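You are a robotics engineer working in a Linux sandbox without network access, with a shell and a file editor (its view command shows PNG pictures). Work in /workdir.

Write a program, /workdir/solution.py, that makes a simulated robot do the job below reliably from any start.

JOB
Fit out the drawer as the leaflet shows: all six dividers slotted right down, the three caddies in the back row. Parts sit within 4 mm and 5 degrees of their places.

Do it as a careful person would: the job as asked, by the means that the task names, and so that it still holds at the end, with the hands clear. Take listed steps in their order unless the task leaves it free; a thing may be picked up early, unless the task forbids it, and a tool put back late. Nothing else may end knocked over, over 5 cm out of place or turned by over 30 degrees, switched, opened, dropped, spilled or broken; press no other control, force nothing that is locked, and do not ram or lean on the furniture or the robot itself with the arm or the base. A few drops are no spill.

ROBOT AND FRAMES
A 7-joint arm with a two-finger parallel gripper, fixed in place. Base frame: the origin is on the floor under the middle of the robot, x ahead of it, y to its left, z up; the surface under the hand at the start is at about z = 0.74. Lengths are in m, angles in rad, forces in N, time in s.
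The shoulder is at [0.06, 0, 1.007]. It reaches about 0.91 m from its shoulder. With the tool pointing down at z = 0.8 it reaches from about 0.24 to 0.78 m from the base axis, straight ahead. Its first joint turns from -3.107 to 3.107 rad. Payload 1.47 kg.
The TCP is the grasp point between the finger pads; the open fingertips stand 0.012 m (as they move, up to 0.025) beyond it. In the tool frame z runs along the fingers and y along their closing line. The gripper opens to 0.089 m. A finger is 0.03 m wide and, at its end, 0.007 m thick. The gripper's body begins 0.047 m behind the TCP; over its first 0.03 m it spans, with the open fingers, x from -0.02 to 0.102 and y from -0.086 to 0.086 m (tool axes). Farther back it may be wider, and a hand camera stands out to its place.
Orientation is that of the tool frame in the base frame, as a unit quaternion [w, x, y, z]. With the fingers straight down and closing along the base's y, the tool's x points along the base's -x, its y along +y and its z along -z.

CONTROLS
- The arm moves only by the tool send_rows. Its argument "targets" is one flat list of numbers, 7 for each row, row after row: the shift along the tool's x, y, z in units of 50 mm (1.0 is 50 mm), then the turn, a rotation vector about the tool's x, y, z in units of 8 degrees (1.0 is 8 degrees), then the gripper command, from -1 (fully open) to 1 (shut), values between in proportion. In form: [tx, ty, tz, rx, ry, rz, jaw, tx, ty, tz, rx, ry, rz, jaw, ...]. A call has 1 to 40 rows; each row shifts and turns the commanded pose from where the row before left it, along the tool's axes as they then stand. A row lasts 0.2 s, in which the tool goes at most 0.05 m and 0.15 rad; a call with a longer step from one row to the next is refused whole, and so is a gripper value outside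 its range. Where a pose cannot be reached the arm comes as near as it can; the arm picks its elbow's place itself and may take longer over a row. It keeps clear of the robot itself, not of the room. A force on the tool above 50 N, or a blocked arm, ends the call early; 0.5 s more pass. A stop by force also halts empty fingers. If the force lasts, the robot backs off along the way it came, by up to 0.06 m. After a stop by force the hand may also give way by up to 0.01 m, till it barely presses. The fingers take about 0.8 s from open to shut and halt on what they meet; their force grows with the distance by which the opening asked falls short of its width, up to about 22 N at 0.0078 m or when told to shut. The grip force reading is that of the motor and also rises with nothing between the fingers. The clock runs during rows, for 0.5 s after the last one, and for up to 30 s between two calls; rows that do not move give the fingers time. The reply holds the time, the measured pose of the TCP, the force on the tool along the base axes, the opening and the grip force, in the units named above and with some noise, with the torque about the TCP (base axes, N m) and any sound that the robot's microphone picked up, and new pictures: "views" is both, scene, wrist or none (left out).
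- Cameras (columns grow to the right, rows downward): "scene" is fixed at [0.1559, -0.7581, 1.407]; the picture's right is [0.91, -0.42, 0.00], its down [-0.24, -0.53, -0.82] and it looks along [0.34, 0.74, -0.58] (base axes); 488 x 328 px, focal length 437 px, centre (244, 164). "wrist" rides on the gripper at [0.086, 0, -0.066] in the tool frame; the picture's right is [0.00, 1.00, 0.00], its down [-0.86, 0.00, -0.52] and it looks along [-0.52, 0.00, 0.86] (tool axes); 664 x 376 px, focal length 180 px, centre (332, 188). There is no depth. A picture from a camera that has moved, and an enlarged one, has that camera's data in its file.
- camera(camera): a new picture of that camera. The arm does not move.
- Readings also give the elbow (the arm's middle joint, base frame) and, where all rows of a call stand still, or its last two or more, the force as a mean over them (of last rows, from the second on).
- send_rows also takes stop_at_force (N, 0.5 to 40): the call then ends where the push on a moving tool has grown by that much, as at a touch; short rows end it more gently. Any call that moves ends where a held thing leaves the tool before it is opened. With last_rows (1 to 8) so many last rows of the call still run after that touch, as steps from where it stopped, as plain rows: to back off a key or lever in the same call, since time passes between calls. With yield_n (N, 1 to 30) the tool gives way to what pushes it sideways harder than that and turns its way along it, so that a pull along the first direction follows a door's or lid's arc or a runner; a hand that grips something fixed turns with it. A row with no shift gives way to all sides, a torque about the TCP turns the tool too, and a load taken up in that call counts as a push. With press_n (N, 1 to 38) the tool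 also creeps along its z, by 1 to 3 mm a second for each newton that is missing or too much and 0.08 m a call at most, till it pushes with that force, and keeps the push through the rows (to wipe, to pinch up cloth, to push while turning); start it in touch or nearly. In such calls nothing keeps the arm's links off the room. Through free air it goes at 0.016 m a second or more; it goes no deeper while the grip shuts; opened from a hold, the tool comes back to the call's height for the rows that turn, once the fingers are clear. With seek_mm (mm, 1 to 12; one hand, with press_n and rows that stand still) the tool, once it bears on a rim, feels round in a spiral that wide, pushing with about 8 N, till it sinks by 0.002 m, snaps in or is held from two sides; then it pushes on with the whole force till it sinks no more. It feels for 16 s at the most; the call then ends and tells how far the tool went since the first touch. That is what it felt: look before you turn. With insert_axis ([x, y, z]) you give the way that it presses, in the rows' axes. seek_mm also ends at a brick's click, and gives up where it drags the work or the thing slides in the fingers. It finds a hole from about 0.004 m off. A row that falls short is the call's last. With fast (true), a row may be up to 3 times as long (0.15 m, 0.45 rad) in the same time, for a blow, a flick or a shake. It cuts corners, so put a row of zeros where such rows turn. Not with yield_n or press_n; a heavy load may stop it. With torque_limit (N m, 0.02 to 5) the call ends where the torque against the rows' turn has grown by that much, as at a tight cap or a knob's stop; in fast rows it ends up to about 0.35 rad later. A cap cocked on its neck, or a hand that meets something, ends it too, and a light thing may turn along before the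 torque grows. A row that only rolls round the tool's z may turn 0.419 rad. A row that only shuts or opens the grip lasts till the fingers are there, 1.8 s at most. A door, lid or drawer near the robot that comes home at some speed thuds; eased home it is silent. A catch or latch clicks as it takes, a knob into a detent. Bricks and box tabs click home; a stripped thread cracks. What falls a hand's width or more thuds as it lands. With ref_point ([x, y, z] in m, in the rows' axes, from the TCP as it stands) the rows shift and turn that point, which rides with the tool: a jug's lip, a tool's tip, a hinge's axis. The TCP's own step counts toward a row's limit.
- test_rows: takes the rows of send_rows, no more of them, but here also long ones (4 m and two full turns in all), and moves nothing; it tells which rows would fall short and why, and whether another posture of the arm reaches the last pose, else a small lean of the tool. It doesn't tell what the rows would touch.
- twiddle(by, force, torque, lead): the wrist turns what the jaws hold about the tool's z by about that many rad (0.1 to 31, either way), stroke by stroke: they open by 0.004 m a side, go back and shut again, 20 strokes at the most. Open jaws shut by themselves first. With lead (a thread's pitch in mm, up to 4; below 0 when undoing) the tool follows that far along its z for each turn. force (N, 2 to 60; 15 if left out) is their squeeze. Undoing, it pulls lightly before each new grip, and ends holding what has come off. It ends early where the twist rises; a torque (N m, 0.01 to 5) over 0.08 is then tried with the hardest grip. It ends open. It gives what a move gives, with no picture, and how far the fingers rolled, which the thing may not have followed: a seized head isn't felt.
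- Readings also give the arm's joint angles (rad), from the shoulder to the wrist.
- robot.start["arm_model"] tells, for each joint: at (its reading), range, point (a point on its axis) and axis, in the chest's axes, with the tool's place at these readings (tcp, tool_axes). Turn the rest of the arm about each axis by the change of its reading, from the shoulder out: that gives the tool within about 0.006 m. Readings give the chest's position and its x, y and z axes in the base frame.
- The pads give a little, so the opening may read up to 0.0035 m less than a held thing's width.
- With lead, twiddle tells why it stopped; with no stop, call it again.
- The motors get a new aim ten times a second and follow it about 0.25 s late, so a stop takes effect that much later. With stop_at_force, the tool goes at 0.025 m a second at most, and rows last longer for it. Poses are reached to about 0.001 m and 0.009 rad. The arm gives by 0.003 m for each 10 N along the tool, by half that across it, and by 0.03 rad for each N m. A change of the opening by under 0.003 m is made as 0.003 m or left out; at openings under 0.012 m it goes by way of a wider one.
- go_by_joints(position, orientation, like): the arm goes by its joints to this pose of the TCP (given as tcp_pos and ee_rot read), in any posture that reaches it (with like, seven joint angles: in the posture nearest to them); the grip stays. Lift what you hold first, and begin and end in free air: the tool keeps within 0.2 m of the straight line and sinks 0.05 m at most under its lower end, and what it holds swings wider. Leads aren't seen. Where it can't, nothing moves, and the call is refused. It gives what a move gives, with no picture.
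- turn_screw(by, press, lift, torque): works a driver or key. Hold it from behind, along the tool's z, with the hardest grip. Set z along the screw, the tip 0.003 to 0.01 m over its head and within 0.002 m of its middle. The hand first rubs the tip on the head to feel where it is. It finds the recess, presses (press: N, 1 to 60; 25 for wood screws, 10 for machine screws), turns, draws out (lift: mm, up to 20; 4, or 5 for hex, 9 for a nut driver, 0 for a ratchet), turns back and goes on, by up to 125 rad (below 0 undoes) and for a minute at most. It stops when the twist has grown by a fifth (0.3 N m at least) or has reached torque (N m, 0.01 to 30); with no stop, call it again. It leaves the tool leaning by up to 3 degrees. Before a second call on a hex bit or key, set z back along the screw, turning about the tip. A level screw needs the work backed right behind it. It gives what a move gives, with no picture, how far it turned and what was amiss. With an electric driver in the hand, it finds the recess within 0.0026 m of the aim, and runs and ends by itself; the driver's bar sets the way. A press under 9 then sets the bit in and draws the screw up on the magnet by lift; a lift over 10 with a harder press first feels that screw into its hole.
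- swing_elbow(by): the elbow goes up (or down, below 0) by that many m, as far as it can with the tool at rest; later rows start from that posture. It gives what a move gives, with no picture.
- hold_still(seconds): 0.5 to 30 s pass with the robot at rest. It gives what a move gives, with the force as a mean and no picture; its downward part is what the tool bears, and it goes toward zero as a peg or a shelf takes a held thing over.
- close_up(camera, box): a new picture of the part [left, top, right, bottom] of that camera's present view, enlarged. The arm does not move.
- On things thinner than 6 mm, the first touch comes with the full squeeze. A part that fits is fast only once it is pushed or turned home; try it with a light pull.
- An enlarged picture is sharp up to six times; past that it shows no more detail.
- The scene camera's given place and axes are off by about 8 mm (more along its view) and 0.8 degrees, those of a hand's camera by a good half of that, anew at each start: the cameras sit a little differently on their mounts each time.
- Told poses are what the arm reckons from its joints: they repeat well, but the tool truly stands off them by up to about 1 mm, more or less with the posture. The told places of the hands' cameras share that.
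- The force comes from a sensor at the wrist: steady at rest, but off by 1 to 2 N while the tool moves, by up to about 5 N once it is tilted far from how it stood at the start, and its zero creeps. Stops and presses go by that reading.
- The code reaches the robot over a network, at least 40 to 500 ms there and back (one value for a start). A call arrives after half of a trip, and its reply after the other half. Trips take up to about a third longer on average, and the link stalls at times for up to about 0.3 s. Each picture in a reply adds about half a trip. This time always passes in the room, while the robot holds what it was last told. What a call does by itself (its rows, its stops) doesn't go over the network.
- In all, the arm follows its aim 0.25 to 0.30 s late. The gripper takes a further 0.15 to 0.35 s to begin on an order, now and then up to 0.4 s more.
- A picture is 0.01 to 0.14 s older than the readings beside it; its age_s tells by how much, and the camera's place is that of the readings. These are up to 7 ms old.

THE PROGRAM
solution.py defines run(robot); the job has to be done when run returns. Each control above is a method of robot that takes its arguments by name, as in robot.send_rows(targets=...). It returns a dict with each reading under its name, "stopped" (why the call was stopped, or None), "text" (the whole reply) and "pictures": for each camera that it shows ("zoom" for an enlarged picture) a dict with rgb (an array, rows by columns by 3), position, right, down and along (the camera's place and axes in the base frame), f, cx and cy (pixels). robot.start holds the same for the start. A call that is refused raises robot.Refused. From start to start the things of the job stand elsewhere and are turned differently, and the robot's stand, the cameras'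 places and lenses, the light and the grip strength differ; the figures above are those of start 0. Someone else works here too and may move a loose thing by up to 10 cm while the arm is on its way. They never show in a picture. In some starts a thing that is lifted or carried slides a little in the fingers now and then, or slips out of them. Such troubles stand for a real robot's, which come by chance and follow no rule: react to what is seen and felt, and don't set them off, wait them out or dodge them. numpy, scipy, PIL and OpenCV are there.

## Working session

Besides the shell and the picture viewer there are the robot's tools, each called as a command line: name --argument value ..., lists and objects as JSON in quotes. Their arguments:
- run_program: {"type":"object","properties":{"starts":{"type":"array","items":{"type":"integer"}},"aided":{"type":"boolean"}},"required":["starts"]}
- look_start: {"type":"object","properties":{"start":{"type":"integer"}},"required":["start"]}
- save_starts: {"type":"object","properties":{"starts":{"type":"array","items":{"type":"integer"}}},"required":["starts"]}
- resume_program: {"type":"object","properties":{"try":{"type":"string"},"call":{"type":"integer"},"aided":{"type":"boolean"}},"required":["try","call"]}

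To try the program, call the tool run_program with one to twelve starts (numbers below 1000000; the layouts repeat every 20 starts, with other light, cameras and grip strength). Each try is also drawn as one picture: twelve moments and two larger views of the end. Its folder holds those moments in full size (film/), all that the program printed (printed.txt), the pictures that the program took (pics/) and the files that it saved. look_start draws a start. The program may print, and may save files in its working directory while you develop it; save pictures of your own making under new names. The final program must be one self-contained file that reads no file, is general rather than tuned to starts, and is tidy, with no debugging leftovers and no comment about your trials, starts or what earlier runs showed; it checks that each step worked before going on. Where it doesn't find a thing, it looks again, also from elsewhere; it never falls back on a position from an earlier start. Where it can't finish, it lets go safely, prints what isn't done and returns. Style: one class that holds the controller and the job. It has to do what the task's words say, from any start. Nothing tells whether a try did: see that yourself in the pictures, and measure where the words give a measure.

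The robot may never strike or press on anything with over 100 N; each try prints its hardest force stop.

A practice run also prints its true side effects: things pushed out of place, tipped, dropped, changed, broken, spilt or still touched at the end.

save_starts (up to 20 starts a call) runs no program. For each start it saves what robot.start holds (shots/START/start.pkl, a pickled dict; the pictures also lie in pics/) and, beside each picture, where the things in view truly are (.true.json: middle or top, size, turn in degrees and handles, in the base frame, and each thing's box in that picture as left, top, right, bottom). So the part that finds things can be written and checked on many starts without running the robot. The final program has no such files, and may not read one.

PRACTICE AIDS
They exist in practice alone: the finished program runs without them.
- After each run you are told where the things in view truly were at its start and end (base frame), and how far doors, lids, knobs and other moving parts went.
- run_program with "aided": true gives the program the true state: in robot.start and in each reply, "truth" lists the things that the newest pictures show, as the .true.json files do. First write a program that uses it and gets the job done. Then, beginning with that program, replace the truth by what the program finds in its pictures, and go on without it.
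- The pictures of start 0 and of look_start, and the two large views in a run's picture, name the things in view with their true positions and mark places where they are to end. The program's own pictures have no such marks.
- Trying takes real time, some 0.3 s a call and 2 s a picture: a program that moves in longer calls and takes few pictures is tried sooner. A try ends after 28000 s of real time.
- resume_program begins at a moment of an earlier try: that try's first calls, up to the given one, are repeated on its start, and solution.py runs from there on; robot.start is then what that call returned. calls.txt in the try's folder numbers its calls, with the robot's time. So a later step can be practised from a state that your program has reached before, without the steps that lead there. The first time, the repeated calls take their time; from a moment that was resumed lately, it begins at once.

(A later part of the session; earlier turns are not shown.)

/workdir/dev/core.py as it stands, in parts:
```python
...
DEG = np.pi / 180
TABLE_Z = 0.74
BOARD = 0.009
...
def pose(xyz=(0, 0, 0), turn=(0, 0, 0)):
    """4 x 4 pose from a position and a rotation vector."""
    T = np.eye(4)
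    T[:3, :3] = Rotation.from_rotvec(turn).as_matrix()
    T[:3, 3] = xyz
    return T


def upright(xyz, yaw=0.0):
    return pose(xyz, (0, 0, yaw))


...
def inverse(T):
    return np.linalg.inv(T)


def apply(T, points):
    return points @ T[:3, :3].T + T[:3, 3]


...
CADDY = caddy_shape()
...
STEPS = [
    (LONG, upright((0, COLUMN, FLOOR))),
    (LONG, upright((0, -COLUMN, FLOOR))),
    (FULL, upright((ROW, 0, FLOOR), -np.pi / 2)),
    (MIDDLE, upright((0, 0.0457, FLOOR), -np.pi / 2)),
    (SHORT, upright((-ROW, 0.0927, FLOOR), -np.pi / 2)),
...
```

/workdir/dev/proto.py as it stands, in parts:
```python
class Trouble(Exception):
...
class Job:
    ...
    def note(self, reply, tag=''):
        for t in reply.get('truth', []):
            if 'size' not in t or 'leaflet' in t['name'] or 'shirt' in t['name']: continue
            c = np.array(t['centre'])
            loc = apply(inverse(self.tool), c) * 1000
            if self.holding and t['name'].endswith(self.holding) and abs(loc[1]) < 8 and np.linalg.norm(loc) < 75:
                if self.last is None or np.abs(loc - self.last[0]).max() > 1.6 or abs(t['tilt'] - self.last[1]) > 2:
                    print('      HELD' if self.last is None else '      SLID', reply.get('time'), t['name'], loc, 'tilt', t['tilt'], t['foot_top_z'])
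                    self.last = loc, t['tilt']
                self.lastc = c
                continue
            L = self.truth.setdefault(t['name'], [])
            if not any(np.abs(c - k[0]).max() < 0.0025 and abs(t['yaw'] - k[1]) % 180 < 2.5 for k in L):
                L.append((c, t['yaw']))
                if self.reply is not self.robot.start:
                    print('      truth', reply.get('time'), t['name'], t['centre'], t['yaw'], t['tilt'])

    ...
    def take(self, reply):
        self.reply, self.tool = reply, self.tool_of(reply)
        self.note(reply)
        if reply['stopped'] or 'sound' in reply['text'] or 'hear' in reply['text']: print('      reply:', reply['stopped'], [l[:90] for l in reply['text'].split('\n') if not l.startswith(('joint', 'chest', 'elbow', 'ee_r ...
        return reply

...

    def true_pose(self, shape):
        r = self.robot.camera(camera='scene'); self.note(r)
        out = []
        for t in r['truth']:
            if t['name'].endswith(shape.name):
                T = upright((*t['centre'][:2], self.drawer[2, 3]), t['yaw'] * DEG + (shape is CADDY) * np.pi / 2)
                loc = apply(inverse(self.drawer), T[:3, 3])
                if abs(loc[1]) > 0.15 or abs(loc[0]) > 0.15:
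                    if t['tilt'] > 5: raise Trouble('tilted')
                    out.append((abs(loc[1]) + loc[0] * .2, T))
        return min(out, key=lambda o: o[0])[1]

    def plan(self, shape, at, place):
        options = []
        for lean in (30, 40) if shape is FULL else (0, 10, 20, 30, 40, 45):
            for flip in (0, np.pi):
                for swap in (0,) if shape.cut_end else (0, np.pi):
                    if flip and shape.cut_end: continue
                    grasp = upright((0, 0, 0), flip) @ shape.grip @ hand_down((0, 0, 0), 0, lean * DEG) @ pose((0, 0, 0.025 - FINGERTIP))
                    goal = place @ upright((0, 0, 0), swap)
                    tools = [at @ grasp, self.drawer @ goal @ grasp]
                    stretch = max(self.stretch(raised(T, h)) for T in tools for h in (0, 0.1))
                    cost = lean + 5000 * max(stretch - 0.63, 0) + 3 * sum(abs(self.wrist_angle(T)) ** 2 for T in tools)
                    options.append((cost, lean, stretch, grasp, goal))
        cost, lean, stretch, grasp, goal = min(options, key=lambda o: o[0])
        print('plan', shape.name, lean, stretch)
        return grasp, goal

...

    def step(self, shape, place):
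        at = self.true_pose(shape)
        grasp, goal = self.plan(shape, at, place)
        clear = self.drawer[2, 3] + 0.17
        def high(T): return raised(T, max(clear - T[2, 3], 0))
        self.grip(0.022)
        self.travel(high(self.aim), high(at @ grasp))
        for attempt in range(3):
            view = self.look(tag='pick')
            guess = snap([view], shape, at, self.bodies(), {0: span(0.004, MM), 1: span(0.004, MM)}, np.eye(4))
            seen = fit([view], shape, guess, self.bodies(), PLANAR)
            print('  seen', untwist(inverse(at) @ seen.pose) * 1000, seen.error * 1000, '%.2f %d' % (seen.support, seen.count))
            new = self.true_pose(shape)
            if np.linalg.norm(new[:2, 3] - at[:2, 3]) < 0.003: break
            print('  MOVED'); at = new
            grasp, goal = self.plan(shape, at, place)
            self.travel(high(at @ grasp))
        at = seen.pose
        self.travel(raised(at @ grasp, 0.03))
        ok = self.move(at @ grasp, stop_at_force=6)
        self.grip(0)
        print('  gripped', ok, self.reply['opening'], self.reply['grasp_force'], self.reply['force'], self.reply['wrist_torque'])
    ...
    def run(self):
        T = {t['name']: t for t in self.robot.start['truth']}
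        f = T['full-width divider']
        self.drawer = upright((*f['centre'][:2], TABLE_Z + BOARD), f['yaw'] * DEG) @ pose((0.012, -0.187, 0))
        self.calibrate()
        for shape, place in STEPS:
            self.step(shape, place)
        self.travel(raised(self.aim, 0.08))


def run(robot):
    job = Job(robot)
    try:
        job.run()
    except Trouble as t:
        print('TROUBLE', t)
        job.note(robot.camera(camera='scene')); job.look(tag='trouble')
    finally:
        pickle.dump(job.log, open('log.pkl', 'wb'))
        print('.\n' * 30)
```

run_program --starts '[5]' --aided true

```text
start 5: the program crashed; ended at 195 s after 144 calls; force stops 0; side effects: none; picture: runs/011_start5/film.png
truly, at the start (base frame, m): long divider middle [0.4, 0.272, 0.777], turned 0.0 degrees; long divider middle [0.4, 0.232, 0.777], turned 0.0 degrees; full-width divider middle [0.4, 0.192, 0.777], turned 0.0 degrees; middle divider middle [0.4, -0.185, 0.777], turned 0.0 degrees; short divider middle [0.325, -0.22, 0.777], turned 0.0 degrees; short divider middle [0.475, -0.22, 0.777], turned 0.0 degrees; oak caddy middle [0.284, -0.279, 0.788], turned 0.0 degrees; oak caddy middle [0.4, -0.279, 0.788], turned 0.0 degrees; oak caddy middle [0.516, -0.279, 0.788], turned 0.0 degrees; grooved drawer middle [0.394, 0.005, 0.788], turned -90.0 degrees; parts board middle [0.4, -0.01, 0.751], turned -90.0 degrees; drawer leaflet middle [0.735, -0.089, 0.873], turned -87.0 degrees
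truly, at the end (base frame, m): long divider middle [0.412, -0.041, 0.783], turned 0.0 degrees; long divider middle [0.411, 0.052, 0.783], turned 0.0 degrees; full-width divider middle [0.47, 0.006, 0.783], turned 90.0 degrees; middle divider middle [0.412, 0.051, 0.783], turned -90.0 degrees; short divider middle [0.353, 0.098, 0.783], turned -90.0 degrees; oak caddy middle [0.284, -0.279, 0.788], turned 0.0 degrees; oak caddy middle [0.4, -0.279, 0.788], turned 0.0 degrees; oak caddy middle [0.516, -0.279, 0.788], turned 0.0 degrees; grooved drawer middle [0.393, 0.005, 0.788], turned -90.0 degrees; parts board middle [0.4, -0.01, 0.751], turned -90.0 degrees; orange t-shirt middle [0.421, 0.428, 0.757], its own corners (two of the hem, then the upper outer ends) [[0.296, 0.386, 0.742], [0.256, 0.417, 0.742], [0.377, 0.5, 0.741], [0.349, 0.502, 0.741]], the middle of its top edge [0.533, 0.407, 0.742], 25% lying open; drawer leaflet middle [0.735, -0.089, 0.873], turned -87.0 degrees
 11: the force on the tool changed by as much as was asked; the commanded pose now lies on the row's line, as far along as the tool got ['time: 154.2', 'force: [0.3, 0.2, 1.0]', 'opening: 0.0061']
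  down     A [  0.19   0.03 -59.87] B [  0.19   0.16 -59.96] F [0.1 0.1 1.1] T [-0.06 -0.01 -0.  ]
      truth 157.9 middle divider [0.412, 0.051, 0.783] -90.0 0
  check [ 0.72  0.2  -0.9  -0.27  1.85 -4.17] 0.98 79
plan short divider 0 0.3044779980083534
  seen [-0.77  0.06 -0.02 -0.   -0.01 -4.44] [0.58 0.2  0.49 1.   1.   6.64] 0.98 60
  gripped True 0.0061 19.2 [0.5, 0.7, 0.6] [0.01, 0.05, 0.02]
      HELD 170.4 short divider [ 1.11  0.62 27.4 ] tilt 0 [0.769, 0.825]
  in hand lifted [ 0.03 -0.16 -0.   -0.09  0.01 -6.09] err [0.25 0.23 0.3  0.98 1.   5.64] support 1.00 40 tool y 0.16
  in hand hover [-0.15  0.14  0.01 -0.18 -0.01 -3.04] err [0.33 0.21 0.29 0.97 1.   4.98] support 0.97 39 tool y -0.14
  drawer [-0.59 -0.96 -0.36 -0.18  0.76 -1.23] 0.93 536
  above    A [ 1.05 -0.4   3.01] B [1.01 0.04 5.72] F [0. 0. 0.] T [0. 0. 0.]
  first    A [ 1.86 -0.1  -3.99] B [ 1.82  0.34 -1.27] F [-0.2  0.4  0.1] T [-0.04 -0.04  0.  ]
  pushed   A [-0.24 -0.39 -3.99] B [-0.28 -0.22 -1.28] F [-0.31  0.8   0.2 ] T [ 0.   -0.02 -0.03]
  level    A [-0.2  -0.08 -9.4 ] B [-0.2   0.08 -9.72] F [-0.21  0.7  -0.1 ] T [-0.09 -0.03 -0.  ]
      reply: stopped in row 11: the force on the tool changed by as much as was asked; the commanded pose now lies on the row's line, as far along as the tool got ['time: 190.2', 'force: [0.1, 0.5, 1.5]', 'opening: 0.0061']
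  down     A [ -0.15  -0.23 -59.9 ] B [ -0.15  -0.07 -60.22] F [-0.5 -0.1  0.8] T [ 0.   -0.13  0.  ]
      truth 194.2 short divider [0.353, 0.098, 0.783] -90.0 0
  check [ 0.4  -0.26 -0.51  0.22  0.55 -1.06] 0.92 54
.
.
.
.
.
.
.
.
.
.
.
.
.
.
.
.
.
.
.
.
.
.
.
.
.
.
.
.
.
.

Traceback (most recent call last):
  File "solution.py", line 605, in run
    job.run()
    ~~~~~~~^^
  File "solution.py", line 598, in run
    self.step(shape, place)
    ~~~~~~~~~^^^^^^^^^^^^^^
  File "solution.py", line 518, in step
    at = self.true_pose(shape)
  File "solution.py", line 488, in true_pose
    return min(out, key=lambda o: o[0])[1]
           ~~~^^^^^^^^^^^^^^^^^^^^^^^^^
ValueError: min() iterable argument is empty
```

```bash
cd /workdir; grep -v '^\.$' runs/011_start5/printed.txt | cut -c1-190 | head -190
```

```text
cal [ -0.19   1.08 -11.93   2.04  -5.51 -10.46] 0.9615894039735099 726
cal [ -0.43   2.96 -11.91   4.58  -1.18 -10.11] 0.9503916449086162 728
cal [ 6.2   1.08 -9.99  6.87 -2.57 -9.02] 0.9900596421471173 498
cal [  0.9   -1.46 -11.85  -2.08  -3.52 -10.54] 0.9622395833333334 739
handeye [ -0.52   5.19 -10.05  -3.7    4.53  -4.85  -0.66   0.44  -0.34   0.51  -0.37  -4.19] 0.44725830462111205
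refined [ 0.15  5.2  -9.97 -3.5   2.08 -2.9  -0.64  0.5  -0.43  0.99 -0.99 -7.02] [0.51 0.33 0.27 1.21 1.67 1.4  0.06 0.06 0.24 1.11 1.11 1.58] 0.1548614308812587
drawer [411.36   5.5  748.57   0.99  -0.99  -7.02]
plan long divider 0 0.36529015375765517
  seen [-0.9   0.51 -0.11  0.01 -0.03 -8.38] [0.29 0.13 0.43 1.   1.   1.7 ] 1.00 178
  gripped True 0.0061 19.4 [0.2, 0.4, 0.2] [-0.07, 0.03, 0.02]
      HELD 29.8 long divider [ 1.54 -0.56 26.  ] tilt 0 [0.769, 0.825]
  in hand lifted [-0.1  -0.27  0.11 -0.   -0.09 -2.3 ] err [0.16 0.15 0.28 1.   1.   1.9 ] support 1.00 49 tool y 0.27
  in hand hover [-0.07  0.17 -0.04 -0.01  0.06 -2.56] err [0.16 0.18 0.29 1.   1.   2.18] support 0.94 44 tool y -0.17
  drawer [-0.16 -0.08 -0.22 -0.57  0.35 -0.36] 0.99 521
  above    A [ 1.63 -0.07  2.52] B [ 1.51 -0.37 10.08] F [0. 0. 0.] T [0. 0. 0.]
  first    A [ 1.63 -0.18 -4.08] B [ 1.51 -0.47  3.48] F [-0.2 -0.1  0. ] T [ 0.03 -0.03  0.01]
  pushed   A [-0.68 -0.1  -4.28] B [-0.79 -0.39  3.28] F [-0.2 -0.1 -0.1] T [ 0.04 -0.07  0.  ]
  level    A [-0.47 -0.19 -9.62] B [-0.47 -0.5  -8.86] F [-0.6 -0.  -0.2] T [ 0.03 -0.07  0.01]
      reply: stopped in row 11: the force on the tool changed by as much as was asked; the commanded pose now lies on the row's line, as far along as the tool got ['time: 48.3', 'force: [0.7
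  down     A [ -0.52  -0.58 -60.62] B [ -0.52  -0.41 -59.86] F [-0.1 -0.3  1.4] T [0.1  0.13 0.06]
      truth 52.0 long divider [0.412, 0.052, 0.783] 0.0 0
  check [-0.95  0.11 -0.41  2.41 -1.1  -1.78] 0.97 138
plan long divider 0 0.3872895854906925
  seen [-0.96  0.28 -0.11 -0.01 -0.05 -7.13] [0.26 0.13 0.41 1.   0.99 1.55] 0.99 171
  gripped True 0.0061 19.1 [0.1, 0.1, 0.8] [-0.03, 0.01, 0.02]
      HELD 63.3 long divider [ 1.21  0.05 27.4 ] tilt 0 [0.769, 0.825]
  in hand lifted [ 0.01 -0.23  0.04  0.   -0.02 -0.17] err [0.15 0.16 0.28 1.   1.   1.92] support 1.00 47 tool y 0.23
  in hand hover [-0.02  0.15 -0.04  0.    0.06 -2.25] err [0.15 0.18 0.29 1.   1.   2.15] support 0.96 45 tool y -0.15
      SLID None long divider [ 1.55 -1.55 26.9 ] tilt 0 [0.826, 0.883]
  drawer [ 0.51 -0.2  -0.03 -0.22  0.48  1.15] 0.82 406
      SLID 70.7 long divider [ 1.96  0.35 26.56] tilt 2 [0.818, 0.881]
  above    A [1.24 0.04 2.74] B [ 1.12 -0.23 10.29] F [0. 0. 0.] T [0. 0. 0.]
  first    A [ 1.33  0.03 -4.16] B [ 1.22 -0.23  3.39] F [0.4 0.5 0.2] T [-0.07  0.07 -0.01]
  pushed   A [-0.55  0.42 -4.19] B [-0.68  0.15  3.84] F [1.7  0.21 0.5 ] T [-0.04  0.02 -0.01]
  level    A [-0.58  0.41 -9.94] B [-0.58  0.15 -8.7 ] F [0.5 0.7 0.1] T [-0.11  0.07 -0.01]
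      reply: stopped in row 11: the force on the tool changed by as much as was asked; the commanded pose now lies on the row's line, as far along as the tool got ['time: 82.2', 'force: [0.4
  down     A [ -0.43   0.06 -60.64] B [ -0.43  -0.2  -59.4 ] F [ 0.4 -0.1  1.6] T [0.02 0.25 0.01]
      truth 85.9 long divider [0.411, -0.041, 0.783] 0.0 0
  check [-0.54  0.2   0.38 -0.21 -1.88 -0.02] 0.95 124
plan full-width divider 30 0.36718976316332047
  seen [-1.18  0.4   0.01 -0.    0.   -5.68] [0.87 0.23 0.5  1.   1.   2.89] 1.00 101
  gripped True 0.0061 19.4 [0.6, -0.4, 0.3] [-0.05, 0.08, 0.04]
      HELD 97.1 full-width divider [-25.51  -0.32  16.97] tilt 0 [0.769, 0.825]
  in hand lifted [ 0.81 -0.17 -0.01 -0.   -0.   -2.99] err [0.32 0.18 0.3  1.   1.   2.  ] support 1.00 53 tool y 0.17
  in hand hover [-0.26  0.1   0.01  0.   -0.   -0.99] err [0.33 0.17 0.3  1.   1.   1.97] support 1.00 53 tool y -0.11
  drawer [-0.39  0.45 -0.08  0.26  0.44 -1.92] 0.86 543
  above    A [ 1.49 -0.69  2.72] B [ 1.34 -0.05 12.06] F [0. 0. 0.] T [0. 0. 0.]
  first    A [ 1.98 -0.48 -3.68] B [1.83 0.16 5.66] F [ 0.1  0.3 -0.1] T [-0.04  0.01 -0.02]
  pushed   A [-0.19 -0.43 -3.73] B [-0.35  0.6   5.72] F [ 0.5 -0.2  0.1] T [-0.02 -0.02  0.04]
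  level    A [-0.21 -1.09 -8.77] B [-0.21 -0.35 -8.04] F [ 0.1  0.2 -0.5] T [-0.05 -0.03 -0.01]
  down     A [  0.46  -1.51 -60.56] B [  0.46  -0.67 -60.22] F [0.29 1.8  5.6 ] T [ 0.05  0.14 -0.02]
      truth 121.1 full-width divider [0.47, 0.006, 0.783] 90.0 0
  check [-0.   -0.05 -1.03  0.07  0.78  0.88] 0.96 75
plan middle divider 0 0.3669994172395584
  seen [-0.36  0.44  0.01 -0.   -0.01 -5.52] [0.53 0.15 0.48 1.   1.   2.42] 1.00 108
  gripped True 0.0061 19.1 [0.6, 0.5, 0.2] [-0.04, 0.09, 0.01]
      HELD 134.2 middle divider [-29.85   0.32  27.24] tilt 0 [0.769, 0.825]
  in hand lifted [-0.41 -0.58 -0.02  0.01  0.02 -3.66] err [0.17 0.17 0.29 1.   1.   3.45] support 1.00 34 tool y 0.58
  in hand hover [ 0.15  0.07 -0.01 -0.01  0.01 -0.38] err [0.18 0.17 0.29 1.   1.   3.33] support 1.00 33 tool y -0.07
  drawer [-0.36  0.48 -0.1  -0.61  0.26  1.49] 0.83 417
  above    A [0.95 0.03 4.05] B [0.88 0.16 9.11] F [0. 0. 0.] T [0. 0. 0.]
  first    A [ 1.57  0.21 -4.43] B [1.46 0.33 1.98] F [0.1 0.2 0.2] T [-0.02  0.01  0.01]
  pushed   A [-0.26  0.3  -5.08] B [-0.39  0.42  1.87] F [0.7  0.31 0.5 ] T [-0.04 -0.07  0.01]
  level    A [-0.37  0.44 -9.08] B [-0.37  0.56 -9.16] F [-0.1 -0.   0.5] T [ 0.   -0.01  0.01]
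      reply: stopped in row 11: the force on the tool changed by as much as was asked; the commanded pose now lies on the row's line, as far along as the tool got ['time: 154.2', 'force: [0.
  down     A [  0.19   0.03 -59.87] B [  0.19   0.16 -59.96] F [0.1 0.1 1.1] T [-0.06 -0.01 -0.  ]
      truth 157.9 middle divider [0.412, 0.051, 0.783] -90.0 0
  check [ 0.72  0.2  -0.9  -0.27  1.85 -4.17] 0.98 79
plan short divider 0 0.3044779980083534
  seen [-0.77  0.06 -0.02 -0.   -0.01 -4.44] [0.58 0.2  0.49 1.   1.   6.64] 0.98 60
  gripped True 0.0061 19.2 [0.5, 0.7, 0.6] [0.01, 0.05, 0.02]
      HELD 170.4 short divider [ 1.11  0.62 27.4 ] tilt 0 [0.769, 0.825]
  in hand lifted [ 0.03 -0.16 -0.   -0.09  0.01 -6.09] err [0.25 0.23 0.3  0.98 1.   5.64] support 1.00 40 tool y 0.16
  in hand hover [-0.15  0.14  0.01 -0.18 -0.01 -3.04] err [0.33 0.21 0.29 0.97 1.   4.98] support 0.97 39 tool y -0.14
  drawer [-0.59 -0.96 -0.36 -0.18  0.76 -1.23] 0.93 536
  above    A [ 1.05 -0.4   3.01] B [1.01 0.04 5.72] F [0. 0. 0.] T [0. 0. 0.]
  first    A [ 1.86 -0.1  -3.99] B [ 1.82  0.34 -1.27] F [-0.2  0.4  0.1] T [-0.04 -0.04  0.  ]
  pushed   A [-0.24 -0.39 -3.99] B [-0.28 -0.22 -1.28] F [-0.31  0.8   0.2 ] T [ 0.   -0.02 -0.03]
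  level    A [-0.2  -0.08 -9.4 ] B [-0.2   0.08 -9.72] F [-0.21  0.7  -0.1 ] T [-0.09 -0.03 -0.  ]
      reply: stopped in row 11: the force on the tool changed by as much as was asked; the commanded pose now lies on the row's line, as far along as the tool got ['time: 190.2', 'force: [0.
  down     A [ -0.15  -0.23 -59.9 ] B [ -0.15  -0.07 -60.22] F [-0.5 -0.1  0.8] T [ 0.   -0.13  0.  ]
      truth 194.2 short divider [0.353, 0.098, 0.783] -90.0 0
  check [ 0.4  -0.26 -0.51  0.22  0.55 -1.06] 0.92 54

Traceback (most recent call last):
  File "solution.py", line 605, in run
    job.run()
    ~~~~~~~^^
  File "solution.py", line 598, in run
    self.step(shape, place)
    ~~~~~~~~~^^^^^^^^^^^^^^
  File "solution.py", line 518, in step
    at = self.true_pose(shape)
  File "solution.py", line 488, in true_pose
    return min(out, key=lambda o: o[0])[1]
           ~~~^^^^^^^^^^^^^^^^^^^^^^^^^
ValueError: min() iterable argument is empty
```

```bash
cd /workdir; python - <<'E'
s=open('dev/proto.py').read()
a=s.index("    def true_pose(self"); b=s.index("    def plan(")
s=s[:a]+'''    def true_pose(self, shape, near):
        out = []
        for t in self.log[-1]['truth']:
            if t['name'].endswith(shape.name):
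                T = upright((*t['centre'][:2], self.drawer[2, 3]), t['yaw'] * DEG + (shape is CADDY) * np.pi / 2)
                loc = apply(inverse(self.drawer), T[:3, 3])
                if abs(loc[1]) > 0.15 or abs(loc[0]) > 0.15:
                    if t['tilt'] > 5: raise Trouble('tilted')
                    out.append((np.linalg.norm(T[:2, 3] - near[:2, 3]), T))
        if not out: raise Trouble('not in view')
        return min(out, key=lambda o: o[0])[1]

'''+s[b:]
s=s.replace("""    def step(self, shape, place):
        at = self.true_pose(shape)
""","""    def step(self, shape, place, at):
""").replace("new = self.true_pose(shape)","new = self.true_pose(shape, at)")
s=s.replace("""        for shape, place in STEPS:
            self.step(shape, place)
""","""        kit = [(-0.012, 0.227), (-0.012, 0.267), (-0.012, 0.187), (-0.012, -0.19), (-0.087, -0.225), (0.063, -0.225), (0.104, -0.284), (-0.012, -0.284), (-0.128, -0.284)]
        first = self.drawer.copy()
        for (shape, place), xy in zip(STEPS, kit):
            self.step(shape, place, first @ upright((*xy, 0), (shape is CADDY) * np.pi / 2))
""")
s=s.replace("""        f = T['full-width divider']
        self.drawer = upright((*f['centre'][:2], TABLE_Z + BOARD), f['yaw'] * DEG) @ pose((0.012, -0.187, 0))
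""","""        f = T['grooved drawer']
        self.drawer = upright((*f['centre'][:2], TABLE_Z + BOARD), f['yaw'] * DEG + np.pi / 2) @ pose((0.0175, 0, 0))
""")
s=s.replace("np.linalg.norm(new[:2, 3] - at[:2, 3]) < 0.003: break","np.linalg.norm(new[:2, 3] - seen.pose[:2, 3]) < 0.003: break")
s=s.replace("if reply['stopped'] or 'sound'","if (reply['stopped'] and 'as much as was asked' not in reply['stopped']) or 'sound'")
s=s.replace("abs(loc - self.last[0]).max() > 1.6","abs(loc - self.last[0]).max() > 2.2")
s=s.replace("print('.\\n' * 30)","print(('.' * 99 + '\\n') * 1, end='')")
open('dev/proto.py','w').write(s)
E
cat dev/core.py dev/proto.py > solution.py; python -c "import solution"
```

```text
(no output)
```

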